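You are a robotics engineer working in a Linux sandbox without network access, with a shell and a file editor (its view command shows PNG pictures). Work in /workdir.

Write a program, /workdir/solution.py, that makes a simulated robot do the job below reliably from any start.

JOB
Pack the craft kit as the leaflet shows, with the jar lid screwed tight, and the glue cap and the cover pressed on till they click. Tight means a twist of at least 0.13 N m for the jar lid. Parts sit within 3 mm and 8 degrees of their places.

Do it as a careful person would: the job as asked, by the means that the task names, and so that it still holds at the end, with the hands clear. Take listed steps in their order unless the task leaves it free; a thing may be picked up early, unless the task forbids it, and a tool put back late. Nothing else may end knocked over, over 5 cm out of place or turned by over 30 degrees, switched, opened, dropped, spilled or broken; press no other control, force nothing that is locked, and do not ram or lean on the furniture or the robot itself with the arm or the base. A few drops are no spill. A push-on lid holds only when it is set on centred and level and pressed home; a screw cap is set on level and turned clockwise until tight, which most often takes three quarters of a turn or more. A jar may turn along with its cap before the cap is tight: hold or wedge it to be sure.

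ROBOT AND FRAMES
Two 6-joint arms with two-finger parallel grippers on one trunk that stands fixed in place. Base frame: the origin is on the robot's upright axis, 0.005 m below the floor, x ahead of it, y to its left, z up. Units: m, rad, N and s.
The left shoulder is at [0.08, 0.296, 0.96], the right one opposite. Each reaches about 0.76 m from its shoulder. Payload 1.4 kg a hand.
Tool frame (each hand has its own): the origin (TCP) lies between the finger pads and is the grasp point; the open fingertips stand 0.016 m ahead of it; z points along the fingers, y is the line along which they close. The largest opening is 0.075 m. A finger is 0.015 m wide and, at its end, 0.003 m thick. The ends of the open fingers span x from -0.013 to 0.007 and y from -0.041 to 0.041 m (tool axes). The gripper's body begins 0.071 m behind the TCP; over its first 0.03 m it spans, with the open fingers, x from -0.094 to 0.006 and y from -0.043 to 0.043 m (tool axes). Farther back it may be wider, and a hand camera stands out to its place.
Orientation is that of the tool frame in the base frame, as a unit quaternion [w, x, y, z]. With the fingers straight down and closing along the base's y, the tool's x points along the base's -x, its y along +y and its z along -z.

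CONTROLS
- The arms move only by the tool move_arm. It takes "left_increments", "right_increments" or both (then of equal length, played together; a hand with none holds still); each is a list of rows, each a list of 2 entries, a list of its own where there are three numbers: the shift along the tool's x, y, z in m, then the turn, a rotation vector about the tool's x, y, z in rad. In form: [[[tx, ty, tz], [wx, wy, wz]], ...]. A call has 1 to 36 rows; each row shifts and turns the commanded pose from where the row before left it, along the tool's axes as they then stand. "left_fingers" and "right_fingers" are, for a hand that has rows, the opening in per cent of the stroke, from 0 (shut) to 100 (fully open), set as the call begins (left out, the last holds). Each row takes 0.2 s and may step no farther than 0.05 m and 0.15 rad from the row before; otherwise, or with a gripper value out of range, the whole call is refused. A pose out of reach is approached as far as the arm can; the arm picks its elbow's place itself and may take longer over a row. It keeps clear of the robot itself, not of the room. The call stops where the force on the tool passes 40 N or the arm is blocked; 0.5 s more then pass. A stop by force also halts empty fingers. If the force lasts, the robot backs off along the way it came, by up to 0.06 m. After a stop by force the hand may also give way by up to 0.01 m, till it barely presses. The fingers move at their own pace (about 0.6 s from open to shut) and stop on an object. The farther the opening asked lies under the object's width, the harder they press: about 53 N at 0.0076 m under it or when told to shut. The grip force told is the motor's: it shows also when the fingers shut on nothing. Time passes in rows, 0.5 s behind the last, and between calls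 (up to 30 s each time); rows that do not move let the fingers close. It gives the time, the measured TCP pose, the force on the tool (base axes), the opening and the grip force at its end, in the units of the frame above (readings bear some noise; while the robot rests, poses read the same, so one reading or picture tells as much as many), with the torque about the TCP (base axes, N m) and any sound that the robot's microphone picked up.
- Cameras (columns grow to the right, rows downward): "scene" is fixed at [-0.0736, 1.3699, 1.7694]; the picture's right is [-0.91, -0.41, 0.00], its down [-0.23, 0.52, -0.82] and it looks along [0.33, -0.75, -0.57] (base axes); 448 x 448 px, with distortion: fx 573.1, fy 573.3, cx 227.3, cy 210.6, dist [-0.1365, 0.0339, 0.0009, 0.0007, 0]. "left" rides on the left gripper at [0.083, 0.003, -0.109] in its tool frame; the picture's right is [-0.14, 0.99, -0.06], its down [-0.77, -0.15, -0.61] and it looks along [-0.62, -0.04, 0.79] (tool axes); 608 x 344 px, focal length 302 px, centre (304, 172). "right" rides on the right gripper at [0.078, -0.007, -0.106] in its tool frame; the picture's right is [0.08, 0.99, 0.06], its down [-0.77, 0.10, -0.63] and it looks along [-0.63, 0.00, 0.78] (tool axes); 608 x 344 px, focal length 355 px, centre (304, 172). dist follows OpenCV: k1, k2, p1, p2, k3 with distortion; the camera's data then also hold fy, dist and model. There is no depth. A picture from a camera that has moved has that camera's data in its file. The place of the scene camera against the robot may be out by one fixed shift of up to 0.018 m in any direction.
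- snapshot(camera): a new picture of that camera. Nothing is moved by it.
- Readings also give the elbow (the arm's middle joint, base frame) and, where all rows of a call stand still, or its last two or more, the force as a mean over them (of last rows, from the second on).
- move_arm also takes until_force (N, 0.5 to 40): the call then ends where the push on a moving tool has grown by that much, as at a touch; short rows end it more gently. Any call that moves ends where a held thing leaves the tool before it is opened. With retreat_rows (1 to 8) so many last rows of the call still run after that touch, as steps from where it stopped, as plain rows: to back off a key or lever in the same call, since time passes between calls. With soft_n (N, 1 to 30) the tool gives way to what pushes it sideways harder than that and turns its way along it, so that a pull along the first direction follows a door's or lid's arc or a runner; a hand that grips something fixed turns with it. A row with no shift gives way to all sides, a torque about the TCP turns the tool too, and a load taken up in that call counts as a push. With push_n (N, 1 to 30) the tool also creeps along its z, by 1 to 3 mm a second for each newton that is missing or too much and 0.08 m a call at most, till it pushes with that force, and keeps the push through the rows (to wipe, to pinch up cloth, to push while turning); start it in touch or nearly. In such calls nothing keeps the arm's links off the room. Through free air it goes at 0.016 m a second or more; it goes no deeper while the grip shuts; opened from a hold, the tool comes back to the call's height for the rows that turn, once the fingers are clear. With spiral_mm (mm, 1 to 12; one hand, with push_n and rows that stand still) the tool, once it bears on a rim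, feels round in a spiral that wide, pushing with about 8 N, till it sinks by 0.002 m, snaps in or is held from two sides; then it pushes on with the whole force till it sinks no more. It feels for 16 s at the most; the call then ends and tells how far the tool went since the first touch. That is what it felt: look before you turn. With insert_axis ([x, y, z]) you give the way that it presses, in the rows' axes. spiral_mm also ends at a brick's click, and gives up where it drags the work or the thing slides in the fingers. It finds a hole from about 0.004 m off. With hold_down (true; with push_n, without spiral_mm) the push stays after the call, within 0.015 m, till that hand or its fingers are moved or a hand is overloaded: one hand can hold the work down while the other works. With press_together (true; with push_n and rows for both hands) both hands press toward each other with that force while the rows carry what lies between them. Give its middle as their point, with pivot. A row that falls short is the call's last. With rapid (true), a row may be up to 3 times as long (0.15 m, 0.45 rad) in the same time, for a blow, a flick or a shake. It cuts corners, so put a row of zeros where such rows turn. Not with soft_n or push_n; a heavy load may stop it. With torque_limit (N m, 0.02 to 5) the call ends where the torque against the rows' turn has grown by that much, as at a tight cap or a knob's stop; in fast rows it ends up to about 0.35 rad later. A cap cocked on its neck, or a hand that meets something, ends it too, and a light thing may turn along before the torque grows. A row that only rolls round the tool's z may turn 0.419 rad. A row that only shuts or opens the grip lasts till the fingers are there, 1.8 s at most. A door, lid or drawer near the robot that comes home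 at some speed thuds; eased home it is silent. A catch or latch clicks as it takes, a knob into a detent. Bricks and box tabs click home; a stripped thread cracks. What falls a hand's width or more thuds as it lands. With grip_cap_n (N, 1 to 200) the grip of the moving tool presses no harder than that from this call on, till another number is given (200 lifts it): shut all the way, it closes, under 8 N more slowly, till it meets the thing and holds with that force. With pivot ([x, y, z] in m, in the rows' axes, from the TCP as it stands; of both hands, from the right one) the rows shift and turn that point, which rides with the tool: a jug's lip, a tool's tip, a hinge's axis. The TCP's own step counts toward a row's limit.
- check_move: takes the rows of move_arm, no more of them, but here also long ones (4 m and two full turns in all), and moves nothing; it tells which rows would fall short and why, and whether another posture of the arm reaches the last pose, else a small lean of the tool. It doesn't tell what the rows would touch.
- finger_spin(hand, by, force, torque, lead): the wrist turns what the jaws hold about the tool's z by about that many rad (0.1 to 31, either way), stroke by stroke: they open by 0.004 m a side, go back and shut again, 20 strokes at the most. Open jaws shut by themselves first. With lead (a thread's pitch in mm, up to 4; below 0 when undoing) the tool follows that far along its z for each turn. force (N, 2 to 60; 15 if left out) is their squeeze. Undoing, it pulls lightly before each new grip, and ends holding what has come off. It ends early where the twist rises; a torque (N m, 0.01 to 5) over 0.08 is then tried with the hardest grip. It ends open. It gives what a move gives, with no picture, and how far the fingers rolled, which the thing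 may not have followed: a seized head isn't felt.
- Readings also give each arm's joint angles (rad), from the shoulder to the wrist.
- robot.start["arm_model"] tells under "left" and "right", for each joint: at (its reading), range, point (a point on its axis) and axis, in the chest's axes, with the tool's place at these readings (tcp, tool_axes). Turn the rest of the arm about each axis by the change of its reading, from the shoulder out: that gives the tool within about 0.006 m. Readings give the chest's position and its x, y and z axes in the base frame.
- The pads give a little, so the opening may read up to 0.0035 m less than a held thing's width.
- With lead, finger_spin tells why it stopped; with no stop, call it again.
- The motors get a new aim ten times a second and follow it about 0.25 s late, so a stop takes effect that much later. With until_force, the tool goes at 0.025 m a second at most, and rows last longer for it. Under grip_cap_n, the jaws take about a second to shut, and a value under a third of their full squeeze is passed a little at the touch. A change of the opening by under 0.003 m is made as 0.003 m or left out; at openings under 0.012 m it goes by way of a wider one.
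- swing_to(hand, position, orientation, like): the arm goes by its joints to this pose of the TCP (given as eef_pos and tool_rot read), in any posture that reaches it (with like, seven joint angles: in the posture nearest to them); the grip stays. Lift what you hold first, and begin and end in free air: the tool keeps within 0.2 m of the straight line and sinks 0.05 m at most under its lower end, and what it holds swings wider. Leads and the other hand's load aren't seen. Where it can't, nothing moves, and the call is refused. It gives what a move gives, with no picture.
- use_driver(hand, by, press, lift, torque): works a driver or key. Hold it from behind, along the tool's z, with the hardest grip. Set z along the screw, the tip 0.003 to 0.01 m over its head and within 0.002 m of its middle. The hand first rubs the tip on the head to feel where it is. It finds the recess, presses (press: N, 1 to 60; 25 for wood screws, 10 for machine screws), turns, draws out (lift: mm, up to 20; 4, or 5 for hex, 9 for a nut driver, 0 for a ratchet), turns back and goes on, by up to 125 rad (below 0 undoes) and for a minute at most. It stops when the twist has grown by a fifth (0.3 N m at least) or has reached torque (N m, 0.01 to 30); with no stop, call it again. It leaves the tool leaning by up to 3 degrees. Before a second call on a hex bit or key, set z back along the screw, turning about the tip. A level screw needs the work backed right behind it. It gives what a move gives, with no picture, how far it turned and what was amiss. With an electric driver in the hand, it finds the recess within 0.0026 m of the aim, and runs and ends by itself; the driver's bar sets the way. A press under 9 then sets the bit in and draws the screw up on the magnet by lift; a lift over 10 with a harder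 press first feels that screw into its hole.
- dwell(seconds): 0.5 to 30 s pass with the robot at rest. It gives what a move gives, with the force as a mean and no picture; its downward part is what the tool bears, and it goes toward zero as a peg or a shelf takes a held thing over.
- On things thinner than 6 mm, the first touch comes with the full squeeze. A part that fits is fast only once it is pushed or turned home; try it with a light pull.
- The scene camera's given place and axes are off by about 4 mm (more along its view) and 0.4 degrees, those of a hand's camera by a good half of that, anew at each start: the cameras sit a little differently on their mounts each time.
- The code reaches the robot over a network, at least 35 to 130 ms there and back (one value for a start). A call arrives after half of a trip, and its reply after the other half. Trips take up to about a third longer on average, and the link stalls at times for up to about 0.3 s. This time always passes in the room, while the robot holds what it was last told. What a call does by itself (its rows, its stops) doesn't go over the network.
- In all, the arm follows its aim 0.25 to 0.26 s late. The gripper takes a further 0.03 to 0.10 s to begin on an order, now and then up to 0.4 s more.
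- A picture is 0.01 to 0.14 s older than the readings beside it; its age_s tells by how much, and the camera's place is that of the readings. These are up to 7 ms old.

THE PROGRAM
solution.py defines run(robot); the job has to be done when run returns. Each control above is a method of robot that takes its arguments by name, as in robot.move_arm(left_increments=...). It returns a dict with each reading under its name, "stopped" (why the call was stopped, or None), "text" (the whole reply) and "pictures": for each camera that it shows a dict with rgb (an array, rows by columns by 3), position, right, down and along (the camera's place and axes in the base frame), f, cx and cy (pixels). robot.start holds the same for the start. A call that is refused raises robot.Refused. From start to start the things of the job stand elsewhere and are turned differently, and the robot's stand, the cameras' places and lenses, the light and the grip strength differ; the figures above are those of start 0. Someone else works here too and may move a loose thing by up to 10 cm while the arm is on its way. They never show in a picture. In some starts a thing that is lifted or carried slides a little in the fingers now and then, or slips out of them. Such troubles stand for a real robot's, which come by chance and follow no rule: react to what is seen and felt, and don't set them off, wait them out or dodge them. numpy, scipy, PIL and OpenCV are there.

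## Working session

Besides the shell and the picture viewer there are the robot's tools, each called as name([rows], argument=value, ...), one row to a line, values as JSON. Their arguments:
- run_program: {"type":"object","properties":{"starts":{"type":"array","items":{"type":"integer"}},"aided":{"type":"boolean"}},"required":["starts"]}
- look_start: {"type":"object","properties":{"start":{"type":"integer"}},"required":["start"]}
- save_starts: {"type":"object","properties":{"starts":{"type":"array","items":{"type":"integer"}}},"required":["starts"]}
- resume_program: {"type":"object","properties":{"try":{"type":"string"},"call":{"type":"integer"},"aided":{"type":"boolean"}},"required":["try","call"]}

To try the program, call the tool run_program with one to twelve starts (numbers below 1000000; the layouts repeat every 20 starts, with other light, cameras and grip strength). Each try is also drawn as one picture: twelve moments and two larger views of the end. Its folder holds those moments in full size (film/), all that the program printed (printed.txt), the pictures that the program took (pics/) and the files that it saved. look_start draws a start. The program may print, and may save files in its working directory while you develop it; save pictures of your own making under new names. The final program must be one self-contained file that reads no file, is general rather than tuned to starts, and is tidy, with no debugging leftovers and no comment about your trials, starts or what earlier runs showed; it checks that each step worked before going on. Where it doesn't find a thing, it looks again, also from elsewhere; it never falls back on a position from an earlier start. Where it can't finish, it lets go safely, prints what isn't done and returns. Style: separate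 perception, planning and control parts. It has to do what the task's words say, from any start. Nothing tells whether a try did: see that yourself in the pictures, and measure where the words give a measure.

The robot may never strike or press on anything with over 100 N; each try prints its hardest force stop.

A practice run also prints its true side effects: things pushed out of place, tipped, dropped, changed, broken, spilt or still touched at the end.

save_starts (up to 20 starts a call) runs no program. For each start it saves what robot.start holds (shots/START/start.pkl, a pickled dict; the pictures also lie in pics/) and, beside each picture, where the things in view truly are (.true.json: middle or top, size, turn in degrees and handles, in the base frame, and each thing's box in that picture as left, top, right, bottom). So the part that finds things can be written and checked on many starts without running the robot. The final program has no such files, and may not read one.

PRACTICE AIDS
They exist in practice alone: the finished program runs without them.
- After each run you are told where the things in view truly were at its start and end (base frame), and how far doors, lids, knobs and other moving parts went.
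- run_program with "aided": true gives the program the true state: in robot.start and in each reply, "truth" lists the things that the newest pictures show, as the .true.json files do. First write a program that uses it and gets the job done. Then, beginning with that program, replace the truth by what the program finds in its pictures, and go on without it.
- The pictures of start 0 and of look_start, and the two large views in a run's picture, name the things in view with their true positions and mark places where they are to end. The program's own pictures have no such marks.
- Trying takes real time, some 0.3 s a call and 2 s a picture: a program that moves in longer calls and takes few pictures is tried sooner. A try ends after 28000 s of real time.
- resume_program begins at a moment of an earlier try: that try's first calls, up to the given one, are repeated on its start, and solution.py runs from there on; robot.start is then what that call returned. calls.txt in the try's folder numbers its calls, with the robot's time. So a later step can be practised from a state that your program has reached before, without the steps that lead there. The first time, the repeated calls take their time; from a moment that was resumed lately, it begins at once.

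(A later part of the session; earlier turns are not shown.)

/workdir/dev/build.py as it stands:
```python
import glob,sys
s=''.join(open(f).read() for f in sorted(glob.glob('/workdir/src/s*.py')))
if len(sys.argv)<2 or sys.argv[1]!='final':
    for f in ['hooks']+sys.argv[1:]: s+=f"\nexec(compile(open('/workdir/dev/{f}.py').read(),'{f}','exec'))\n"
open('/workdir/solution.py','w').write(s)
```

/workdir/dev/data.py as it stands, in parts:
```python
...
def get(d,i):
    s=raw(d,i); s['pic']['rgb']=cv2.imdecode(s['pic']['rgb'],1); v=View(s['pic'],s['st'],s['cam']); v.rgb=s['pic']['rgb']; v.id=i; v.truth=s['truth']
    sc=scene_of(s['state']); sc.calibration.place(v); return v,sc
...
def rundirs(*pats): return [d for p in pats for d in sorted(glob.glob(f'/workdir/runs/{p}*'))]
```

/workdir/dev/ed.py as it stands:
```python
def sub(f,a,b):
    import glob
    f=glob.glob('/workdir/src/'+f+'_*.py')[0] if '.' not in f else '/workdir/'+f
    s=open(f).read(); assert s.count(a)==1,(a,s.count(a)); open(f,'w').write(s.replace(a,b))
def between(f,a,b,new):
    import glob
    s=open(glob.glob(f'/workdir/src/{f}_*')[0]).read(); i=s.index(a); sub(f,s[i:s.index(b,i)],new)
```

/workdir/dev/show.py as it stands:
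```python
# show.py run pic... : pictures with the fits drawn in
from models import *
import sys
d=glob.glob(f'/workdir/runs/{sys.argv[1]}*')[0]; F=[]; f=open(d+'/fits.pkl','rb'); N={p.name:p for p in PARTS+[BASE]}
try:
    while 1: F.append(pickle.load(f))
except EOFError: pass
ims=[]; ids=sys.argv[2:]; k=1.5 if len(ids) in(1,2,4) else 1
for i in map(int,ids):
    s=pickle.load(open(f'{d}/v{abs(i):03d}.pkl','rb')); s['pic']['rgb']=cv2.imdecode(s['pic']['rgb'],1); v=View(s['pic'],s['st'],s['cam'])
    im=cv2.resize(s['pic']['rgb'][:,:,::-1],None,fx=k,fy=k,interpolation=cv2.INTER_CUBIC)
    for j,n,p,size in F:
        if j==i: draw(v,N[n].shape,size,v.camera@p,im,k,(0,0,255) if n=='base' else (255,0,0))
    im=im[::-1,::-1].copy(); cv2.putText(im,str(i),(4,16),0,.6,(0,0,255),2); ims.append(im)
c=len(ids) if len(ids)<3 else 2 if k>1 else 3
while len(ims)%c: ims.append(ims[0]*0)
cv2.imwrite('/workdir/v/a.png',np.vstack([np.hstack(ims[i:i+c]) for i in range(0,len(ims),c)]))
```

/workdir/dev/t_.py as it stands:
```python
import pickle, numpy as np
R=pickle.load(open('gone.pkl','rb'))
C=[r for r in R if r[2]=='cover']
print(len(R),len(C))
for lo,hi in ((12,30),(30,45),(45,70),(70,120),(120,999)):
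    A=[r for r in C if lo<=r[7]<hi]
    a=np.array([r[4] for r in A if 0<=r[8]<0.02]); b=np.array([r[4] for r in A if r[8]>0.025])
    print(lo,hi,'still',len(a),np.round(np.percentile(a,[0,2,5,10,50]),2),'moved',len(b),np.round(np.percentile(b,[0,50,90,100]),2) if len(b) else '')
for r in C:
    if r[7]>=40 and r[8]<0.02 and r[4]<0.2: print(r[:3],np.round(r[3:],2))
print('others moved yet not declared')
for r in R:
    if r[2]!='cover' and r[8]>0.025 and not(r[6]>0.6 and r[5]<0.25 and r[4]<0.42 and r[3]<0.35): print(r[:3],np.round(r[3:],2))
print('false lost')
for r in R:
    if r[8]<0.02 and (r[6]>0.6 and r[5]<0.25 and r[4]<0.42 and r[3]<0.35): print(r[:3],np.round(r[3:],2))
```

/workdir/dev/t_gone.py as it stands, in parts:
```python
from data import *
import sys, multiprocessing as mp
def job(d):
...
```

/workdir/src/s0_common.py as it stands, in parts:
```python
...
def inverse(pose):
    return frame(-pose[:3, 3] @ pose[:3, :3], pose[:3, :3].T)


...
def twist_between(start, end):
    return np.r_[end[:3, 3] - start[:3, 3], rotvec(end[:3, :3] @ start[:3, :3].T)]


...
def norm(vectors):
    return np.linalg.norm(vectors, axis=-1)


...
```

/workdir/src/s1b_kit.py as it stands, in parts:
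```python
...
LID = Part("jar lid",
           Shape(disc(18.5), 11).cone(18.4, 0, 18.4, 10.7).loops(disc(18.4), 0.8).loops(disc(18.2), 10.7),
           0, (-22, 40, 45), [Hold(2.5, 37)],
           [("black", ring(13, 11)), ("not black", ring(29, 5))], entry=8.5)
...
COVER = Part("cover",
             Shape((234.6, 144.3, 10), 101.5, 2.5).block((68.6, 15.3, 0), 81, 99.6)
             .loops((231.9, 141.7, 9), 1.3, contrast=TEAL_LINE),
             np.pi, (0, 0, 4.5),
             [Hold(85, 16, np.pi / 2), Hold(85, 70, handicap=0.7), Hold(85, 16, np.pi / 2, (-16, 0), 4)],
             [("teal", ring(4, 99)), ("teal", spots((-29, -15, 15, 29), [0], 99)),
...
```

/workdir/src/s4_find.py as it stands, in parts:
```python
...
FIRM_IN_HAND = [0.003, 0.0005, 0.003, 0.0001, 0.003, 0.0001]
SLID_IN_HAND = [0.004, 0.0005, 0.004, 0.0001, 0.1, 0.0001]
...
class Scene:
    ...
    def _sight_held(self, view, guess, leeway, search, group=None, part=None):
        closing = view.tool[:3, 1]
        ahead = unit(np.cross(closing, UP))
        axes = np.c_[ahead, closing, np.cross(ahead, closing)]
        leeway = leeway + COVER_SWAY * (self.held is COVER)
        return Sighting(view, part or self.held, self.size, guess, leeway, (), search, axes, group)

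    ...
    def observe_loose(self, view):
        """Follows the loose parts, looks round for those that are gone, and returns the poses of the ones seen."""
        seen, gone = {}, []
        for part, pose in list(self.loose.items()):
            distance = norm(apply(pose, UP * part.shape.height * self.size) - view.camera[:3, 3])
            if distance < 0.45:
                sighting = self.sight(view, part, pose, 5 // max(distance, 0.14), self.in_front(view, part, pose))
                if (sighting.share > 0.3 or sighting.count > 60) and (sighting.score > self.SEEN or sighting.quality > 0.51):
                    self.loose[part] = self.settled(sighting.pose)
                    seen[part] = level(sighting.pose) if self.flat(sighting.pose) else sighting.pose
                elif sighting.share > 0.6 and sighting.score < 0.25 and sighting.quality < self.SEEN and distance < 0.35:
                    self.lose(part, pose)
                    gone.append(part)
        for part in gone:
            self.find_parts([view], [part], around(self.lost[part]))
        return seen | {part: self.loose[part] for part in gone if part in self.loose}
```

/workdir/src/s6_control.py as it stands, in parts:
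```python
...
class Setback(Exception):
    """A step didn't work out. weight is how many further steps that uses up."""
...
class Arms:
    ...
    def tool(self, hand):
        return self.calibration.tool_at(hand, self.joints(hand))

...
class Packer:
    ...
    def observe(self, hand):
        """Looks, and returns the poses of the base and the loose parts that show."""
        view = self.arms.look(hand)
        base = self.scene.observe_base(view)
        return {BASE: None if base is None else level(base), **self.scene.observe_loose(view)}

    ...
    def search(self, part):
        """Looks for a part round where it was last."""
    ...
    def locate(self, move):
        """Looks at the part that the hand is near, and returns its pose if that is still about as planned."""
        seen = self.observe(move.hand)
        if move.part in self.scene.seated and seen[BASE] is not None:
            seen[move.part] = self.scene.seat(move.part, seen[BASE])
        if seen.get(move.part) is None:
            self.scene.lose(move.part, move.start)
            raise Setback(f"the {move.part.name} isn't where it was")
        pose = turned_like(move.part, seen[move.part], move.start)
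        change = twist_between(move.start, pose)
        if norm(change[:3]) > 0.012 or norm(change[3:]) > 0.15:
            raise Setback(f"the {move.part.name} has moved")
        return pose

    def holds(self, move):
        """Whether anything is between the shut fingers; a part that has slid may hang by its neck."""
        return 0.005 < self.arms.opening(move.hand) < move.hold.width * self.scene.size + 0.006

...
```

```bash
cd /workdir/dev; sed -i 's/^import sys, multi/import os, sys, multi/; s/Pool(8)/Pool(2)/' t_gone.py; time python t_gone.py 029 031 040; python t_.py | cut -c1-120 | head -120
```

```text
3610 715
12 30 still 60 [0.56 0.64 0.72 0.81 0.93] moved 1 [0.09 0.09 0.09 0.09]
30 45 still 68 [0.63 0.64 0.78 0.82 0.93] moved 3 [0.92 0.93 0.94 0.94]
45 70 still 118 [0.62 0.68 0.76 0.79 0.89] moved 11 [0.02 0.06 0.67 0.92]
70 120 still 141 [0.53 0.58 0.64 0.75 0.86] moved 15 [0.03 0.53 0.86 0.92]
120 999 still 218 [0.57 0.66 0.67 0.69 0.76] moved 21 [0.04 0.75 0.89 0.93]
others moved yet not declared
('031_start155', 23, 'pink chalk') [3.10e-01 8.20e-01 7.00e-01 9.10e-01 2.09e+02 3.00e-02]
('031_start155', 36, 'pink chalk') [3.1e-01 8.5e-01 5.5e-01 2.3e-01 5.3e+01 3.0e-02]
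('031_start155', 45, 'pink chalk') [1.90e-01 7.60e-01 7.50e-01 1.00e+00 2.33e+02 3.00e-02]
('040_start162', 67, 'glue cap') [4.1e-01 6.6e-01 7.0e-02 5.8e-01 4.3e+01 3.0e-02]
('040_start162', 77, 'glue cap') [ 0.28  0.29  0.2   0.22 16.    0.03]
('040_start162', 144, 'glue cap') [1.5e-01 4.3e-01 3.5e-01 1.0e+00 6.6e+01 3.0e-02]
('040_start164', 83, 'spool') [1.60e-01 5.90e-01 5.80e-01 1.00e+00 1.69e+02 3.00e-02]
('040_start165', 28, 'orange chalk') [1.60e-01 4.60e-01 8.00e-02 9.60e-01 2.23e+02 5.00e-02]
false lost
('040_start164', 128, 'jar lid') [1.60e-01 3.60e-01 2.10e-01 1.00e+00 1.21e+02 2.00e-02]
('040_start168', 34, 'glue bottle') [1.60e-01 4.00e-01 2.00e-01 1.00e+00 2.12e+02 2.00e-02]
real	3m31.066s
user	6m3.757s
sys	0m4.174s
```

```bash
cd /workdir/dev; cat > e_.py <<'E'
from ed import *
sub('s4','''                elif sighting.share > 0.6 and sighting.score < 0.25 and sighting.quality < self.SEEN and distance < 0.35:
''','''                elif (sighting.count > 25 and sighting.quality < 0.25 if part is COVER else
                      sighting.share > 0.6 and sighting.score < 0.25 and sighting.quality < self.SEEN and distance < 0.35):
''')
sub('s6','''        """Looks at the part that the hand is near, and returns its pose if that is still about as planned."""
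        seen = self.observe(move.hand)
''','''        """Looks at the part that the hand is near, and returns its pose if all is still about as planned."""
        before, seen = dict(self.scene.loose), self.observe(move.hand)
''')
sub('s6','''            raise Setback(f"the {move.part.name} has moved")
        return pose
''','''            raise Setback(f"the {move.part.name} has moved")
        for other, at in before.items():
            if other not in self.scene.loose or norm((self.scene.loose[other] - at)[:3, 3]) > 0.025:
                raise Setback(f"the {other.name} has moved", 0)
        return pose
''')
E
python e_.py; W=150 ./ctx 040_start167 1150,1250 "jar lid"; W=150 ./ctx 040_start167 1490,1545 "cover" | head -70
```

```text
 #351 move r n2 t488.8 [ 642.2 -104.5 762.4] F [-5. -1.3 0.7] Mz -0.07 o 0.0517 
 fit 130 jar lid q0.73 c0.72 sh1.00 n129 [-0.4 0.7 0.3 0. -0.2 -0. ]
 #353 move r n8 t491.1 [651.5 -98.9 747.1] F [-5. -2.2 2.2] Mz 0.04 o 0.0517 uf 
 #354 move r n3 t492.3 [649.8 -98.3 745.9] F [-5.2 -1.6 1.2] Mz 0.02 o 0.0517 uf 
 #355 move r n3 t493.4 [650.4 -99.4 746. ] F [-1.8 0.2 -0.8] Mz 0.03 o 0.0517 uf 
 #356 move r n3 t495.4 [650.7 -99.5 746.4] F [2.7 1. 0. ] Mz 0.0 o 0.0352 {'grip_cap_n': 25} 
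 fit 131 jar lid q0.69 c0.51 sh0.55 n71 [-3.5 -1.7 2.7 -0.1 0.1 0. ]
 fit 131 jar lid q0.71 c0.50 sh0.55 n70 [-0.8 -0.4 0.2 -0.1 0.2 0. ]
 #358 move r n2 t496.7 [650.4 -99.1 746.3] F [-3.6 -1.7 0.5] Mz 0.01 o 0.051 
 #359 move r n6 t498.5 [ 645.6 -102.3 749.3] F [ 5.2 1.8 -2.9] Mz 0.05 o 0.051 uf 
 #360 move r n3 t501.6 [ 645.8 -102.1 750.7] F [-2.9 -0.1 -0.4] Mz -0.03 o 0.0 {'grip_cap_n': 25} 
SETBACK the fingers missed the jar lid
 #361 move r n2 t503.0 [ 644.9 -102.6 749.8] F [ 4.4 2.8 -1.3] Mz 0.01 o 0.0517 
 #362 move r n8 t505.1 [ 644. -102. 787.5] F [ 0.4 1.2 -2.4] Mz -0.03 o 0.0517 
 #363 move r n15 t509.4 [ 517.6 -154.4 926.4] F [-3.3 -1.6 -1.5] Mz 0.03 o 0.0029 
 FIND {'jar lid': [675.0, -74.0]}
MOVE @364 jar lid relay right lean44 w37 cost1.6 [674.7 -74.3] [ 500. -150.] cpu80
 #365 move r n17 t514.3 [647.6 -91.2 766.8] F [-0.6 -0.8 0.6] Mz 0.05 o 0.0517 
 fit 133 jar lid q0.25 c0.03 sh1.00 n130 [24.8 20. 7.1 0. 0.1 -0. ]
 FIND {'jar lid': [673.0, -20.0]}
SETBACK the jar lid has moved
 #367 move r n2 t515.6 [647.6 -91.2 766.8] F [-0.2 -1. 1.8] Mz 0.04 o 0.0517 
 #368 move r n8 t517.7 [647.9 -91.9 806.4] F [ 0.1 -0.2 -1.9] Mz 0.0 o 0.0517 
MOVE @368 jar lid relay right lean44 w37 cost1.7 [673.1 -20.1] [ 500. -150.] cpu81
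 #369 move r n7 t520.2 [649.6 -38.2 771.8] F [0.9 1.5 2.2] Mz 0.01 o 0.0517 
 fit 134 jar lid q0.72 c0.70 sh1.00 n129 [ 0.4 -0.4 0.1 0. 0. 0. ]
 #371 move r n2 t521.3 [651.4 -39.1 760.6] F [-6. -2.5 1.1] Mz 0.0 o 0.0517 
 #372 move r n2 t522.3 [654.2 -36.9 762.3] F [-5.7 -2.8 1.5] Mz 0.01 o 0.0517 
 fit 135 jar lid q0.71 c0.61 sh1.00 n128 [-0.5 0.5 0.4 0. 0. 0. ]
 #374 move r n8 t524.6 [663.5 -34.5 747.5] F [-7.6 -2.8 3.1] Mz -0.02 o 0.0517 uf 
 #375 move r n3 t525.8 [663.8 -32.7 747.2] F [6.9 3.3 0.7] Mz -0.03 o 0.0517 uf 
 #376 move r n3 t527.0 [662.8 -33.7 746.7] F [2.8 1.3 3.2] Mz -0.1 o 0.0517 uf 
 #377 move r n3 t528.7 [663.2 -33.3 746.8] F [-6.6 -3.4 1.9] Mz 0.0 o 0.0348 {'grip_cap_n': 25} 
 fit 136 jar lid q0.81 c0.39 sh0.51 n65 [-6.5 -2.3 3.2 -0. 0.1 -0. ]
 fit 136 jar lid q0.80 c0.39 sh0.51 n65 [-0.9 -0.4 0.2 -0. 0.1 -0. ]
 #379 move r n2 t530.0 [662.5 -32. 746.8] F [-5.9 -2.6 2.8] Mz 0.04 o 0.0517 
 #380 move r n6 t531.8 [652.4 -38.3 746. ] F [ 6.4 2.4 -1.4] Mz 0.0 o 0.0517 uf 
 #381 move r n3 t533.0 [655. -36.5 750.6] F [-3.8 -2.8 0.3] Mz 0.02 o 0.0517 uf 
 #382 move r n3 t535.9 [655.9 -36.7 751.8] F [-3.8 -1.4 0.3] Mz 0.03 o 0.0004 {'grip_cap_n': 25} 
SETBACK the fingers missed the jar lid
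 #383 move r n2 t537.3 [656.1 -36.9 752.5] F [-1.1 0.1 0.8] Mz -0.01 o 0.0517 
 #384 move r n8 t539.4 [654.8 -37.3 787.8] F [ 1.3 0.4 -1.6] Mz 0.01 o 0.0517 
 #385 move r n19 t543.9 [499.3 -68. 923.7] F [3.9 2.1 1.2] Mz 0.0 o 0.0046 
 FIND {'jar lid': [683.0, -17.0]}
MOVE @386 jar lid drag right lean55 wNone cost5.3 [682.9 -17.4] [610.1 -50.4] cpu92
 #387 move r n25 t559.8 [694.6 -17.7 777.5] F [-6.8 -3.9 2.1] Mz 0.01 o 0.0 
 fit 138 jar lid q0.74 c0.79 sh1.00 n127 [ 2. 1.5 0.7 0.2 -0.2 0. ]
 #389 move r n8 t562.1 [696. -17.3 756.4] F [-2.1 -1.4 1.6] Mz 0.0 o 0.0 
 #390 move r n5 t563.7 [696.1 -18. 751. ] F [5.7 3.1 1.2] Mz 0.01 o 0.0 
 #391 move r n5 t565.2 [694.8 -17.2 749.7] F [0.7 0.1 4.8] Mz 0.01 o 0.0 
 #392 move r n19 t569.6 [620.5 -50.3 748.4] F [4.7 2.1 1. ] Mz 0.04 o 0.0 
 #393 move r n9 t572.0 [612.9 -55.5 776.7] F [ 3.1 1.4 -1.9] Mz 0.01 o 0.0 
 #394 move r n25 t577.7 [501.8 -66.2 923.2] F [-0.7 -0.2 -2.1] Mz 0.02 o 0.004 
 FIND {'jar lid': [604.0, -53.0]}
MOVE @395 jar lid relay right lean27 w37 cost1.3 [603.9 -52.9] [ 500. -150.] cpu93
 #396 move r n18 t582.8 [585. -69. 772.4] F [ 1. -1. 2.5] Mz -0.02 o 0.051 
 fit 140 jar lid q0.76 c0.91 sh1.00 n127 [ 0.6 2.3 -0.3 -0. -0.1 -0. ]
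 #398 move r n2 t584.1 [589.2 -64.7 764.7] F [-6.3 -2.5 0. ] Mz -0.03 o 0.051 
 fit 141 jar lid q0.76 c0.86 sh1.00 n127 [ 0.1 0.5 -0.2 -0. -0.1 0. ]
 #400 move r n8 t586.5 [592.4 -63.8 749.5] F [-4.7 -3.1 0.9] Mz 0.02 o 0.051 uf 
 #401 move r n3 t587.7 [594.3 -62.9 748.9] F [-7.1 -3.2 1.5] Mz -0.04 o 0.051 uf 
 #402 move r n3 t589.5 [596.1 -62.2 748.9] F [-5.1 -2.7 1.2] Mz -0.01 o 0.035 {'grip_cap_n': 25} 
 fit 142 jar lid q0.73 c0.77 sh0.59 n74 [-0.4 -0.1 1. 0. -0.1 0. ]
 fit 142 jar lid q0.74 c0.77 sh0.59 n74 [ 0.1 0. -0. 0. -0.1 0. ]
 #404 move r n8 t591.8 [596.2 -63.1 772.4] F [ 2.2 1. -2.4] Mz 0.0 o 0.035 
 fit 143 jar lid q0.76 c0.78 sh0.58 n73 [ 0.5 0.1 -0.2 0. -0.1 0. ]
 fit 143 jar lid q0.78 c0.78 sh0.59 n74 [ 1.7 0.5 -0.8 0.3 -0.8 0. ]
 #406 move r n12 t594.9 [ 492.1 -161.4 774.2] F [-1.8 0.2 1.1] Mz -0.01 o 0.035 
 fit 144 jar lid q0.76 c0.80 sh0.60 n75 [ 0.2 0.2 -0.1 -0. 0. -0. ]
 fit 144 jar lid q0.76 c0.80 sh0.59 n74 [-0.2 -0.2 0.2 -0.2 0.2 -0. ]
 #538 move l n5 t835.9 [379.5 27.6 792.5] F [ 1.8 -1.4 11.7] Mz 0.0 o 0.035 
 #539 move l n5 t837.5 [380.4 27.9 793.8] F [-2.7 2.9 2.1] Mz 0.04 o 0.035 
 gauge tips -0.2
 #541 move l n2 t839.2 [380. 28.1 793.5] F [ 2. -2.1 0.7] Mz -0.01 o 0.0508 
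 #542 move l n7 t841.2 [377.5 30.8 812.1] F [-0.2 0.3 -1.5] Mz 0.0 o 0.0508 
 DONE jar lid TRUE [-0.2 0.8] z[ 1.1 11.1] tilt0 yaw-79.0 10.1 True
MOVE @543 cover drag right lean64 wNone cost5.6 [ 779.7 -308.2] [ 706.3 -276.2] cpu116
 #544 move l n15 t846.5 [ 244.3 271.4 1040.5] F [-0.8 -0.1 -1.6] Mz -0.02 o 0.0198 
 #545 move r n18 t850.7 [ 776.3 -314.2 863.8] F [-8.6 0.3 1. ] Mz -0.01 o 0.0 
 fit 171 cover q0.59 c0.30 sh0.29 n120 [-9.1 -6.3 4.1 0. 0.4 5.9]
 #547 move r n8 t853.0 [ 766.1 -319.7 841.7] F [ 3.8 0.3 -1.5] Mz -0.03 o 0.0 
 #548 move r n2 t854.0 [ 766.5 -319.1 843.5] F [ 6.7 -0.1 -1.5] Mz -0.03 o 0.0 
 #549 move r n5 t855.5 [ 762.8 -317.9 837. ] F [-2.3 -0.4 3.1] Mz 0.03 o 0.0 
 #550 move r n19 t859.9 [ 682.1 -285.9 821.7] F [ 3.2 -1.2 -2.2] Mz 0.04 o 0.0 
 #551 move r n9 t862.2 [ 681.9 -285.4 862.6] F [-0.7 0.3 -1.9] Mz 0.06 o 0.0 
 #552 move r n20 t866.9 [ 556.3 -256.9 922.4] F [ 0.2 -0.6 0.7] Mz 0.02 o 0.004 
 FIND {'cover': [774.0, -309.0]}
SETBACK the cover didn't come along 0
 #554 move r n2 t868.7 [ 555.5 -257.1 920.9] F [3.6 0.1 0.8] Mz 0.03 o 0.0 
 #555 move r n7 t870.6 [ 555.5 -257.1 962.8] F [-4.2 0.9 -1.8] Mz 0.04 o 0.0 
MOVE @555 cover drag right lean59 wNone cost5.8 [ 774.3 -309. ] [ 744.3 -308.6] cpu118
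 #556 move r n25 t877.6 [ 769.8 -313.2 861.1] F [-7.7 0.1 0.3] Mz -0.01 o 0.0 
 fit 173 cover q0.68 c0.59 sh0.49 n196 [ 2.1 -1.5 2.5 -0.2 0. -0.1]
 #558 move r n7 t879.7 [ 772.8 -313.1 845.6] F [-1.2 -0.1 1.4] Mz 0.0 o 0.0 
 #559 move r n5 t881.3 [ 771.4 -312.1 837.9] F [4.8 0.2 0.6] Mz 0.05 o 0.0 
 #560 move r n5 t882.9 [ 771.2 -312.1 835.9] F [-8.3 -0.5 5.8] Mz 0.02 o 0.0 
 #561 move r n9 t885.2 [ 741.1 -311.6 835.1] F [6.4 0.2 1.9] Mz 0.0 o 0.0 
 #562 move r n9 t887.6 [ 731.6 -311.6 857.7] F [-0.5 -0.7 -1.5] Mz -0.02 o 0.0 
 #563 move r n25 t893.2 [ 556.1 -257. 923.5] F [-6. -0.7 -1.1] Mz 0.02 o 0.004 
 FIND {'cover': [737.0, -310.0]}
MOVE @564 cover relay right lean57 w70 cost5.5 [ 737. -310.] [ 600. -125.] cpu119
 #565 move r n22 t899.3 [ 699.3 -338.9 854.6] F [-2.8 0.4 1.8] Mz -0.05 o 0.075 
 fit 175 cover q0.69 c0.61 sh0.57 n230 [ 1.8 0.1 0.6 -0.1 0.1 -0.2]
 #567 move r n2 t900.4 [ 706.1 -336.8 848.5] F [-5. 0.1 1.9] Mz -0.04 o 0.075 
 fit 176 cover q0.70 c0.60 sh0.58 n233 [-0.5 2.2 1.1 -0.1 0.1 0. ]
 #569 move r n11 t903.3 [ 727.2 -324.1 824.8] F [-7. 0.6 0.9] Mz 0.02 o 0.075 uf 
 #570 move r n3 t904.5 [ 726.1 -324. 823.5] F [ 5.6 -1.9 -1.2] Mz 0.05 o 0.075 uf 
 #571 move r n3 t905.8 [ 725.7 -324.1 823.2] F [ 5.8 -1.4 -0.1] Mz -0.01 o 0.0678 {'grip_cap_n': 45} 
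```

```bash
cd /workdir/dev; cat > t_.py <<'E'
from data import *
d=rundirs('040_start167')[0]
for i in (129,130,131,132,133,134,135,136,137,141,142):
    v,sc=get(d,i)
    t=[t for t in v.truth if t['name']=='jar lid']
    print(i,np.round(np.array(t[0]['centre'])*1000,1) if t else None, np.round(v.tool[:3,3]*1000,1))
E
python t_.py; python show.py 040_start167 130 131 136 142
```

```text
129 [654. -97. 739.] [641.6 -96.9 774.5]
130 [654. -97. 739.] [646.1 -93.8 767.4]
131 [654. -94. 740.] [654.5 -88.8 751.3]
132 [669. -87. 739.] [ 522.1 -145.2  928.4]
133 [666. -29. 739.] [650.9 -80.4 771.7]
134 [666. -29. 739.] [652.1 -27.1 776.2]
135 [666. -29. 739.] [656.7 -25.8 766.6]
136 [666. -26. 739.] [665.7 -22.1 750.9]
137 [679. -26. 739.] [506.1 -58.5 927.1]
141 [599. -60. 739.] [592.9 -53.8 766.3]
142 [598. -59. 740.] [599.8 -51.4 750.5]
```

View /workdir/v/a.png

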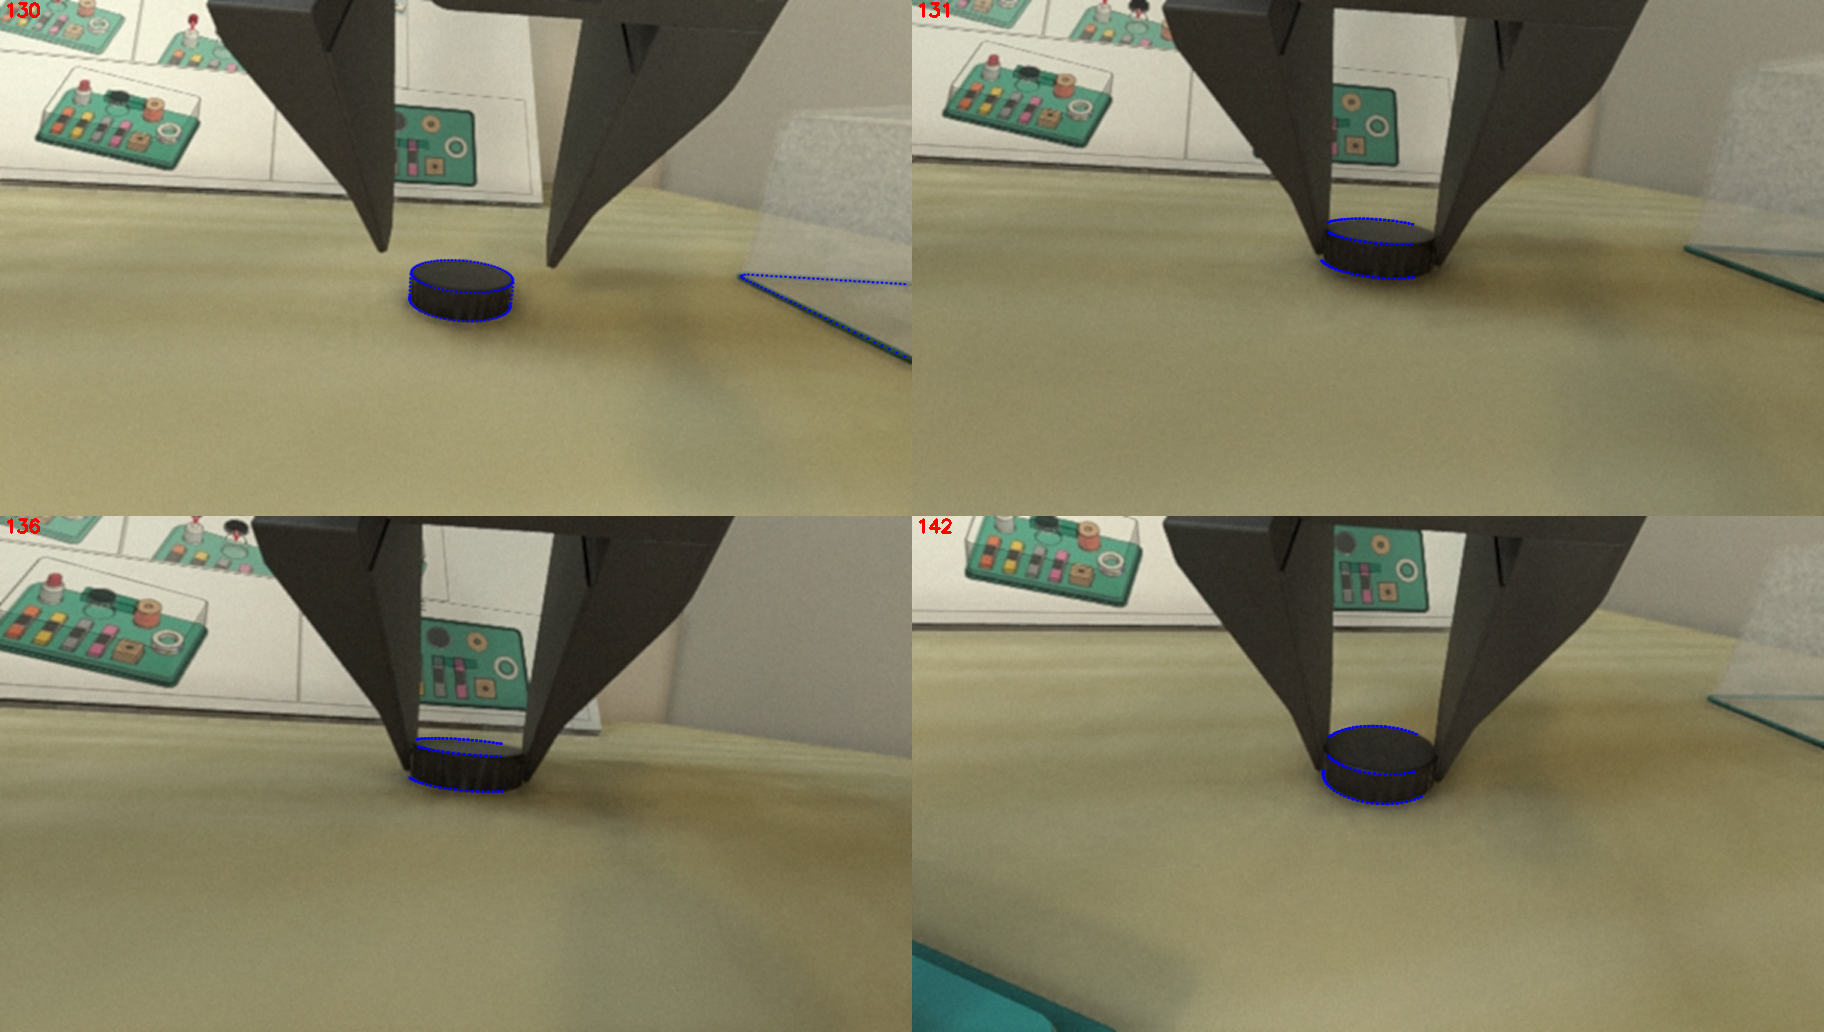

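```bash
cd /workdir/dev; cat > t_.py <<'E'
import glob,re,collections
tot=collections.Counter()
for d in sorted(glob.glob('/workdir/runs/0[2-4]*_start*')):
    if d.split('/')[-1]<'026': continue
    try: t=open(d+'/log.txt').read()
    except: continue
    for blk in re.split(r'\n(?=MOVE)',t)[1:]:
        head=blk.split('\n')[0]
        if not re.search(' (relay|seat) ',head): continue
        m=re.search(r'grip_cap_n.*\n.*pic (\d+).*\n((?:    fit.*\n)+).*move . n2 ',blk)
        kind=re.search(' (relay|seat) ',head)[1]
        tot[kind]+=1
        if m:
            tot[kind,'re']+=1
            print(d[-12:],re.sub(r' w.*','',head[5:]),re.sub(' +',' ',m[2].split('\n')[0])[-42:],'MISS' if 'missed' in blk else '')
print(tot)
E
python t_.py | cut -c1-130
```

```text
028_start111 @63 orange chalk seat left lean21 .03 sh0.80 n171 [-0.4 0. 1.1 -0.1 -0. 0.2] 
028_start111 @171 stamp seat right lean0 01 sh0.60 n128 [ 0.3 0.6 1.9 -0.1 0. -0.1] 
028_start111 @213 spool seat right lean0  sh0.63 n106 [-0.3 -0.5 0.5 -0.2 -0.1 0. ] 
028_start111 @345 glue cap seat right lean0 0.35 sh0.40 n27 [ 0.8 1.2 2.2 -0. -0. 0. ] 
028_start111 @484 cover seat right lean14 .21 sh0.46 n192 [ 0.7 -0. 0.4 0.2 0. -0.1] 
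028_start113 @395 glue cap seat right lean0 5 sh0.36 n24 [ 0.8 1.3 -1.8 -0.1 -0. -0. ] 
028_start115 @110 grey chalk seat left lean14 .00 sh0.44 n88 [ 2.1 -1.2 0.2 -0.1 0. 0.9] 
028_start115 @133 pink chalk seat left lean27 01 sh0.42 n78 [-0.3 0.1 2.5 -0.1 -0.1 0.2] 
028_start115 @177 spool relay left lean34  sh0.68 n117 [-0.8 -0.5 5.6 -0.3 0.3 -0. ] 
028_start116 @74 yellow chalk seat left lean7 .17 sh0.50 n118 [ 0.2 0.3 -0.1 0.2 0. 0.3] 
028_start116 @172 stamp seat left lean7 0.50 sh0.68 n138 [-1. 0.5 0.7 -0.1 0. 0.3] 
028_start116 @224 sticker roll seat left lean14 52 sh0.69 n149 [ 0.4 -0.3 -0.3 0. 0.1 0. ] 
028_start116 @288 glitter jar relay left lean44  sh0.65 n192 [ 2.3 -1.3 2.2 -0.2 0.1 -0. ] 
028_start117 @126 stamp seat right lean27 4 sh0.64 n137 [-0.5 -0.2 1.5 -0.1 0.1 0.4] 
029_start120 @132 yellow chalk seat left lean9 0.00 sh0.41 n86 [ 0.6 0.1 2.7 -0. 0. -0. ] 
029_start120 @206 stamp seat left lean21 00 sh0.64 n132 [-1. -1.4 1.2 -0.1 0.1 0. ] 
029_start120 @593 cover seat left lean27  sh0.52 n202 [ 0.1 0.3 0.8 -0.1 -0.2 -0.2] 
029_start121 @97 orange chalk seat right lean14 0.01 sh0.42 n99 [ 1.1 0.4 1.9 -0. 0. -0. ] 
029_start121 @164 pink chalk seat left lean27 00 sh0.73 n155 [ 3.4 1.8 6. -0.1 0.1 -0. ] 
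029_start122 @286 sticker roll relay right lean44 1 sh0.61 n115 [-2.3 0.3 4.8 -0. -0.2 -0. ] 
029_start122 @376 glitter jar seat right lean0 03 sh0.66 n171 [ 0.8 0.3 -0.9 0. -0. -0. ] 
029_start122 @424 glue cap seat right lean0 0.22 sh0.35 n24 [ 0.4 0.5 0.3 0. -0. -0. ] 
029_start123 @106 orange chalk seat left lean0 c0.00 sh0.42 n98 [ 1.7 1.2 0.8 0. -0. 0. ] 
029_start123 @244 stamp seat left lean21 02 sh0.61 n127 [ 0.8 0.2 4.5 -0. 0.1 -0. ] 
029_start123 @531 cover seat right lean14 3 sh0.47 n183 [ 0.2 -0.1 -1.1 0. -0.2 0.1] 
029_start125 @181 spool seat left lean14 3 sh0.67 n113 [ 0.8 -0.4 0.2 -0. -0. -0. ] 
029_start125 @336 jar lid seat right lean0 c0.22 sh0.62 n74 [ 0.1 0.1 1.6 0. -0. 0. ] 
029_start127 @175 stamp seat left lean21 07 sh0.66 n137 [-1.2 -0.7 0.9 0. -0. -0. ] 
029_start127 @334 jar lid seat right lean0 0.78 sh0.62 n74 [ 0.2 -0.2 0.1 0. -0. 0. ] 
029_start127 @476 cover relay right lean57 0.23 sh0.25 n91 [ 4.9 2.3 1. 0. -0.2 -0.9] 
029_start127 @541 cover seat right lean34 9 sh0.52 n211 [ 0.5 -0.2 1.5 -0.2 0.1 0. ] 
029_start132 @247 glue bottle seat right lean27 .07 sh0.65 n142 [ 0.3 -0.1 2. 0. 0.1 -0. ] 
029_start134 @97 orange chalk seat left lean0 c0.00 sh0.42 n99 [ 0.2 0.2 0.2 -0. 0. 0. ] 
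029_start134 @215 stamp seat right lean0 .00 sh0.56 n131 [-1.5 -0.8 1. 0. -0. -0. ] 
029_start134 @309 glitter jar seat left lean0 c0.36 sh0.60 n155 [-0.5 0.1 1.2 0. 0. 0. ] 
029_start134 @384 jar lid seat left lean0  c0.38 sh0.61 n73 [ 0. -0.1 0.5 0. 0. 0. ] 
029_start138 @87 orange chalk relay left lean49 .08 sh0.26 n59 [-2.2 -1.1 1.1 0. -0. -0. ] 
029_start138 @177 grey chalk relay left lean40 19 sh0.77 n163 [-0.8 -0.2 2. 0. -0.1 -0. ] 
029_start138 @222 pink chalk seat right lean0 9 sh0.44 n102 [-0.2 -0.3 1.6 -0.1 -0. 0. ] 
029_start146 @351 glue cap seat left lean7 0.71 sh0.36 n26 [ 1.9 -0.5 2.3 0. 0. -0. ] 
029_start146 @512 cover seat right lean14 sh0.54 n212 [-0.6 -0.2 -1.6 -0.2 0.3 -0.1] 
031_start149 @145 orange chalk seat left lean27 0.26 sh0.44 n101 [ 1.7 -2.7 4.9 0. 0. 0. ] 
031_start149 @177 yellow chalk seat left lean0 .00 sh0.43 n100 [ 0.2 0.8 0.7 0.1 0. -0. ] 
031_start150 @270 glue bottle seat right lean0 3 sh0.59 n116 [ 0.6 -0.2 0.6 -0. -0. -0. ] 
031_start151 @117 yellow chalk seat right lean0  c0.03 sh0.42 n99 [ 0. 0. 0.8 0. -0. -0. ] 
031_start151 @188 stamp seat right lean0 0.01 sh0.61 n127 [ 0.7 1.1 1.8 0. -0. 0. ] 
031_start151 @239 spool seat right lean0 02 sh0.67 n110 [-0.7 -0.1 0.5 0. -0. -0. ] 
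031_start151 @370 glue cap seat right lean7 c0.38 sh0.33 n23 [ 0.3 0.6 1.8 -0. 0. 0. ] 
031_start151 @529 cover seat right lean14  sh0.50 n210 [-0.3 0.4 -0.9 0.3 -0.1 -0.1] 
031_start152 @86 yellow chalk seat right lean21  sh0.46 n107 [-0.5 0.5 1.5 -0.1 -0.1 -0. ] 
031_start153 @93 yellow chalk seat right lean21 0.01 sh0.40 n94 [ 0.7 3.3 4.7 0.1 -0. 0. ] 
031_start153 @329 glitter jar seat right lean0 13 sh0.55 n143 [ 2.1 2.3 1.9 0.1 -0.1 0. ] 
031_start154 @138 orange chalk seat left lean7 .02 sh0.42 n80 [ 0.1 0.8 1.7 0.1 -0. -0. ] 
031_start154 @239 pink chalk seat left lean14 0.02 sh0.45 n85 [ 0.2 0.5 0.1 0. -0.1 0. ] 
031_start154 @394 glue cap seat left lean0 c0.91 sh0.42 n28 [-0.8 0.2 -0.2 0. 0. 0. ] 
031_start155 @47 orange chalk seat left lean0 c0.00 sh0.45 n88 [-0. -0.6 0.3 0. -0. 0. ] 
031_start155 @140 pink chalk seat left lean27 02 sh0.37 n67 [ 3.1 -0.2 5.2 -0. -0. -0. ] 
031_start155 @291 glitter jar seat left lean21 sh0.55 n154 [ 2.4 -1.2 1.8 -0.1 -0.2 -0. ] 
031_start157 @37 orange chalk seat right lean17 .05 sh0.44 n85 [ 1.7 1.2 1.5 -0. -0. -0. ] 
031_start157 @54 orange chalk seat left lean17 .00 sh0.39 n92 [ 1.2 -1.2 0.7 -0. -0. 0. ] 
031_start157 @233 sticker roll seat right lean0 16 sh0.71 n153 [-0.1 2.9 1.4 0.1 -0.1 0. ] 
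031_start157 @284 glitter jar seat right lean14  sh0.68 n186 [-1.7 0.6 -1.4 0.2 -0.1 -0. ] 
031_start157 @324 glue cap seat right lean0 0.52 sh0.34 n23 [ 1.6 2.8 -3.3 -0. 0. 0. ] 
031_start158 @228 stamp seat right lean0 63 sh0.54 n128 [ 1.2 -0.2 2.2 -0. -0. 0. ] 
031_start158 @344 glue cap seat left lean0 93 sh0.37 n25 [ 0.5 -0.6 0.8 -0. -0. -0. ] 
031_start159 @453 cover seat right lean7 sh0.43 n168 [-0.6 -0.4 -0.4 -0.1 0.4 -0.2] 
040_start161 @168 orange chalk seat left lean14  sh0.41 n97 [ 0.9 -0.8 1.6 -0.1 -0.1 -0. ] 
040_start161 @262 pink chalk seat left lean27 03 sh0.74 n156 [ 2.5 1.2 3.3 -0. 0.1 -0. ] 
040_start161 @374 glue bottle seat left lean14 0.03 sh0.60 n127 [ 1.3 0.1 0.4 -0. 0. 0. ] 
040_start162 @209 pink chalk seat right lean14 0.00 sh0.37 n87 [ 0.3 0.1 2.5 0. -0. -0. ] 
040_start162 @236 stamp seat right lean21 .00 sh0.67 n137 [ 0.4 0.2 3.4 -0. 0. -0. ] 
040_start162 @329 glue bottle seat right lean7 .00 sh0.58 n118 [ 1.8 0.6 0.8 -0. 0. -0. ] 
040_start162 @379 glitter jar seat right lean0  sh0.66 n169 [ 0.6 0.5 -0.2 0.1 -0.1 -0. ] 
040_start163 @104 orange chalk seat left lean0  c0.01 sh0.40 n95 [ 0.8 0.9 1. 0. -0. 0. ] 
040_start164 @139 grey chalk seat right lean0 04 sh0.41 n96 [-0. -0.1 2.6 -0. -0.1 -0. ] 
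040_start165 @159 stamp seat left lean0 .41 sh0.59 n128 [-0.1 0.1 0.3 -0. -0. 0. ] 
040_start166 @149 pink chalk seat right lean0 c0.00 sh0.39 n92 [ 0.9 0.9 1. 0. -0. -0. ] 
040_start166 @179 stamp seat left lean27 01 sh0.64 n131 [-1.6 -1.3 0.9 -0. 0.1 0. ] 
040_start166 @230 sticker roll seat right lean0 0 sh0.74 n160 [-0.2 -0.2 -0.6 0.1 -0. 0. ] 
040_start166 @474 cover seat right lean14 3 sh0.55 n227 [-1.2 0. -1.2 -0.2 0.2 -0. ] 
040_start167 @217 spool seat left lean0 8 sh0.65 n107 [ 0.6 -0.4 0.8 -0. -0. -0. ] 
040_start167 @348 jar lid relay right lean40 51 sh0.55 n71 [-3.5 -1.7 2.7 -0.1 0.1 0. ] MISS
040_start167 @368 jar lid relay right lean44 39 sh0.51 n65 [-6.5 -2.3 3.2 -0. 0.1 -0. ] MISS
040_start167 @412 jar lid seat right lean0 4 sh0.62 n75 [-0.3 -0.2 -0.9 0. -0.1 -0. ] 
040_start168 @104 yellow chalk seat left lean21 2 sh0.79 n169 [-0.4 -0.6 0.8 0.1 -0.1 0. ] 
040_start168 @208 spool seat left lean21 03 sh0.68 n115 [ 0.4 -0.2 0.8 0. 0.1 -0. ] 
040_start168 @239 sticker roll seat left lean27 01 sh0.66 n133 [ 4.8 1.2 2.5 0. -0.1 -0. ] 
040_start170 @248 sticker roll seat right lean0 02 sh0.70 n152 [ 1.1 1. 0.7 0.1 -0.1 -0. ] 
040_start170 @304 glitter jar relay left lean49  sh0.72 n213 [ 1.1 -0.1 -1.5 -0. -0.1 0. ] 
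040_start174 @97 orange chalk seat left lean0 c0.04 sh0.43 n101 [ 0.6 1.3 1. -0. 0. 0. ] 
040_start174 @160 grey chalk seat left lean0 0.02 sh0.42 n99 [ 0.2 0.8 1.5 -0.1 0. 0. ] 
040_start174 @548 cover seat right lean14 82 sh0.50 n209 [-0.1 0.2 0.4 0.1 -0. -0.3] 
040_start178 @98 orange chalk relay left lean49 0.00 sh0.27 n62 [-2.6 -1. 3.5 -0. 0. -0. ] 
040_start178 @138 orange chalk seat left lean0 42 sh0.41 n96 [ 1.2 -0.9 2. -0.1 -0.1 0. ] 
040_start178 @257 stamp seat right lean0 .84 sh0.67 n137 [ 0. 0.1 1.3 -0. -0. -0. ] 
040_start178 @372 glitter jar seat left lean0 1 sh0.60 n155 [-0.3 0.1 0.5 -0. -0.1 -0. ] 
040_start180 @139 orange chalk seat left lean0 02 sh0.43 n81 [ 0.9 -0.3 0.8 -0. -0.1 0. ] 
040_start180 @205 pink chalk seat left lean0 3 sh0.42 n79 [ 0.1 -0.8 1.1 -0.1 -0. -0. ] 
040_start180 @260 spool seat left lean0 9 sh0.66 n108 [-0.6 0.3 -0.4 -0. -0.1 0. ] 
040_start180 @329 glue bottle seat left lean0 .37 sh0.58 n115 [-0.2 -0.1 0.9 0. 0. -0. ] 
Counter({'seat': 525, 'relay': 178, ('seat', 're'): 90, ('relay', 're'): 10})
```

```bash
cd /workdir/dev; python build.py >/dev/null; cat > t_.py <<'E'
from data import *
d=rundirs('040_start167')[0]
for i in (131,136,142):
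    v,sc=get(d,i)
    pose=sc.loose[LID]
    # true-ish pose in fingers
    sc.held=LID
    g=inverse(v.tool)@pose; g[1,3]=0; guess=v.tool@g
    for lw in (FIRM_IN_HAND,SLID_IN_HAND):
        s=sc._sight_held(v,guess,lw,20)
        for _ in range(2): s=sc._sight_held(v,s.pose,lw,0)
        t=twist_between(guess,s.pose)
        print(i,round(s.support,3),np.round(t[:3]*1000,1),np.round(np.degrees(t[3:]),1))
E
python t_.py; W=150 ./ctx 040_start178 205,275 "orange"
```

```text
131 0.601 [-4.7 -2.6  3.4] [-0.2  0.4  0. ]
131 0.619 [-6.9 -3.7  3.9] [-0.6  1.1  0. ]
136 0.654 [-7.8 -2.8  3.8] [-0.1  0.2 -0. ]
136 0.673 [-8.5 -3.   3.9] [-0.2  0.4 -0. ]
142 0.609 [-0.2 -0.1  0.7] [ 0.1 -0.2  0. ]
142 0.625 [1.1 0.3 0.1] [ 0.3 -1.   0. ]
 #87 move l n8 t164.5 [432.5 -41.4 811. ] F [ 2.5 -1.5 -1.5] Mz -0.02 o 0.0374 
 fit 33 orange chalk q0.86 c0.80 sh0.63 n146 [ 1.2 -2.6 0.5 0. -0. -0.2]
MOVE @88 orange chalk relay left lean49 w15 cost3.7 [688.3 134.1] [475. 200.] cpu49
 #89 move l n14 t170.8 [654.4 107. 792.7] F [0.1 0.4 2. ] Mz -0.02 o 0.0306 
 fit 34 orange chalk q0.81 c0.86 sh1.00 n231 [-2.3 1.9 0.5 -0.1 -0.1 -0. ]
 #91 move l n2 t172.1 [657.1 110.7 786.2] F [ 1.2 -0.7 1.3] Mz -0.02 o 0.0306 
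 fit 35 orange chalk q0.79 c0.85 sh1.00 n231 [ 0.3 2.1 0.8 -0. -0.2 0.4]
 #93 move l n9 t174.7 [668.5 119.7 771.6] F [-7.2 3.8 1.9] Mz 0.03 o 0.0306 uf 
 #94 move l n3 t175.8 [669.8 118.1 773.5] F [-6.9 2.7 1.3] Mz 0.01 o 0.0306 uf 
 #95 move l n3 t177.0 [664.7 119.7 766.1] F [ 7.1 -3.3 -1.5] Mz 0.02 o 0.0306 uf 
 #96 move l n3 t178.2 [669.6 118.4 775.2] F [-5.5 2.4 1.7] Mz -0.04 o 0.0306 uf 
SETBACK the hand doesn't get to its place
 #97 move l n2 t179.2 [669.6 118.4 775.2] F [-6. 2.6 0.3] Mz -0.02 o 0.0306 
 #98 move l n8 t181.4 [669. 119.3 812.1] F [-2.8 1.6 0.2] Mz -0.02 o 0.0306 
MOVE @98 orange chalk relay left lean49 w15 cost4.2 [686.2 138.2] [475. 200.] cpu52
 #99 move l n6 t185.8 [650.6 111.6 791.1] F [ 0.9 -0.1 1.6] Mz -0.02 o 0.0306 
 fit 36 orange chalk q0.76 c0.72 sh1.00 n231 [-0.8 -3.2 0.6 -0.1 -0.2 -0.2]
 #101 move l n2 t187.1 [657.2 110.6 785.5] F [-3.1 3.2 0.8] Mz -0.01 o 0.0306 
 fit 37 orange chalk q0.79 c0.85 sh1.00 n231 [ 0.3 1.5 0.9 -0.1 -0.1 0.1]
 #103 move l n8 t189.5 [667.1 116.8 771.4] F [-7.7 3.4 1.1] Mz 0.05 o 0.0306 uf 
 #104 move l n3 t191.5 [668.3 115.9 770.1] F [-4.8 1.7 0.6] Mz 0.04 o 0.0139 {'grip_cap_n': 25} 
 fit 38 orange chalk q0.70 c0.00 sh0.27 n62 [-2.6 -1. 3.5 -0. 0. -0. ]
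 fit 38 orange chalk q0.72 c0.00 sh0.27 n62 [-1.5 -0.8 0.2 -0.1 0.1 -0. ]
 #106 move l n2 t193.2 [668. 115.4 770.5] F [-0.5 0.1 -0.7] Mz -0.01 o 0.0298 
 #107 move l n6 t195.0 [662.4 114.3 774. ] F [-2.7 1.3 -0.5] Mz -0.02 o 0.0298 uf 
 #108 move l n3 t196.2 [662.4 114.3 774. ] F [-3. 1.8 -0.7] Mz -0.04 o 0.0298 uf 
 #109 move l n3 t197.4 [663.6 111.7 776. ] F [-6.9 4.6 2. ] Mz -0.03 o 0.0298 uf 
 #110 move l n3 t198.6 [660.7 113.3 773.2] F [-0.5 0.2 -1.4] Mz 0.04 o 0.0298 uf 
 #111 move l n3 t200.6 [661.7 112.7 776.1] F [ 3.1 -1.8 0.4] Mz -0.02 o 0.0137 {'grip_cap_n': 25} 
 fit 39 orange chalk q0.74 c0.44 sh0.53 n122 [ 3.7 1.9 -3.1 0. -0.1 0. ]
 fit 39 orange chalk q0.76 c0.43 sh0.53 n123 [ 1.4 0.7 -0.2 0.1 -0.1 0. ]
 !#113 move l n8 t203.2 [661.8 112.6 800.5] F [-4. 1.8 -0.7] Mz 0.01 o 0.0 stopped in row 7 (left hand): the held thing left the tool; the commanded p
SETBACK stopped in row 7 (left hand): the held thing left the tool; the commanded pose is now the measured one
 #114 move l n2 t204.9 [660.2 113.5 797.8] F [-2.5 0.8 -0.7] Mz 0.02 o 0.03 
 #115 move l n8 t207.1 [661.9 113. 837.6] F [-1.7 0.7 -1.3] Mz 0.01 o 0.03 
 #116 move l n22 t212.2 [514.1 153.1 936.5] F [ 0.8 -0.8 -0.7] Mz 0.03 o 0.004 
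 fit 40 orange chalk q0.73 c0.00 sh1.00 n220 [-0.7 0.8 0.6 2.2 1.3 0.9]
 fit 40 orange chalk q0.73 c0.00 sh1.00 n220 [-0.6 0.2 0. 0. 0. 1. ]
 DOUBT orange chalk False TRUE [292.2 59.5] z[-9.8 5.2] tilt0 yaw-114.0
 FIND {'orange chalk': [684.0, 135.0]}
MOVE @117 orange chalk relay left lean49 w15 cost4.2 [683.7 134.8] [525. 175.] cpu56
 #118 move l n23 t220.3 [651.3 107.9 792.7] F [ 1.7 -0.3 0.8] Mz 0.0 o 0.03 
 fit 41 orange chalk q0.33 c0.00 sh1.00 n233 [-4.4 -2.7 1.3 0.1 -0. -0.7]
 FIND {'orange chalk': [630.0, 150.0]}
SETBACK the orange chalk has moved
 #120 move l n2 t221.7 [651.3 107.9 792.6] F [ 1.1 -0.8 0.5] Mz -0.06 o 0.03 
 #121 move l n8 t223.9 [651.9 108.9 832.7] F [-0.8 1.1 -1.6] Mz 0.01 o 0.03 
MOVE @121 orange chalk relay left lean34 w15 cost1.7 [629.9 149.6] [475. 200.] cpu57
```

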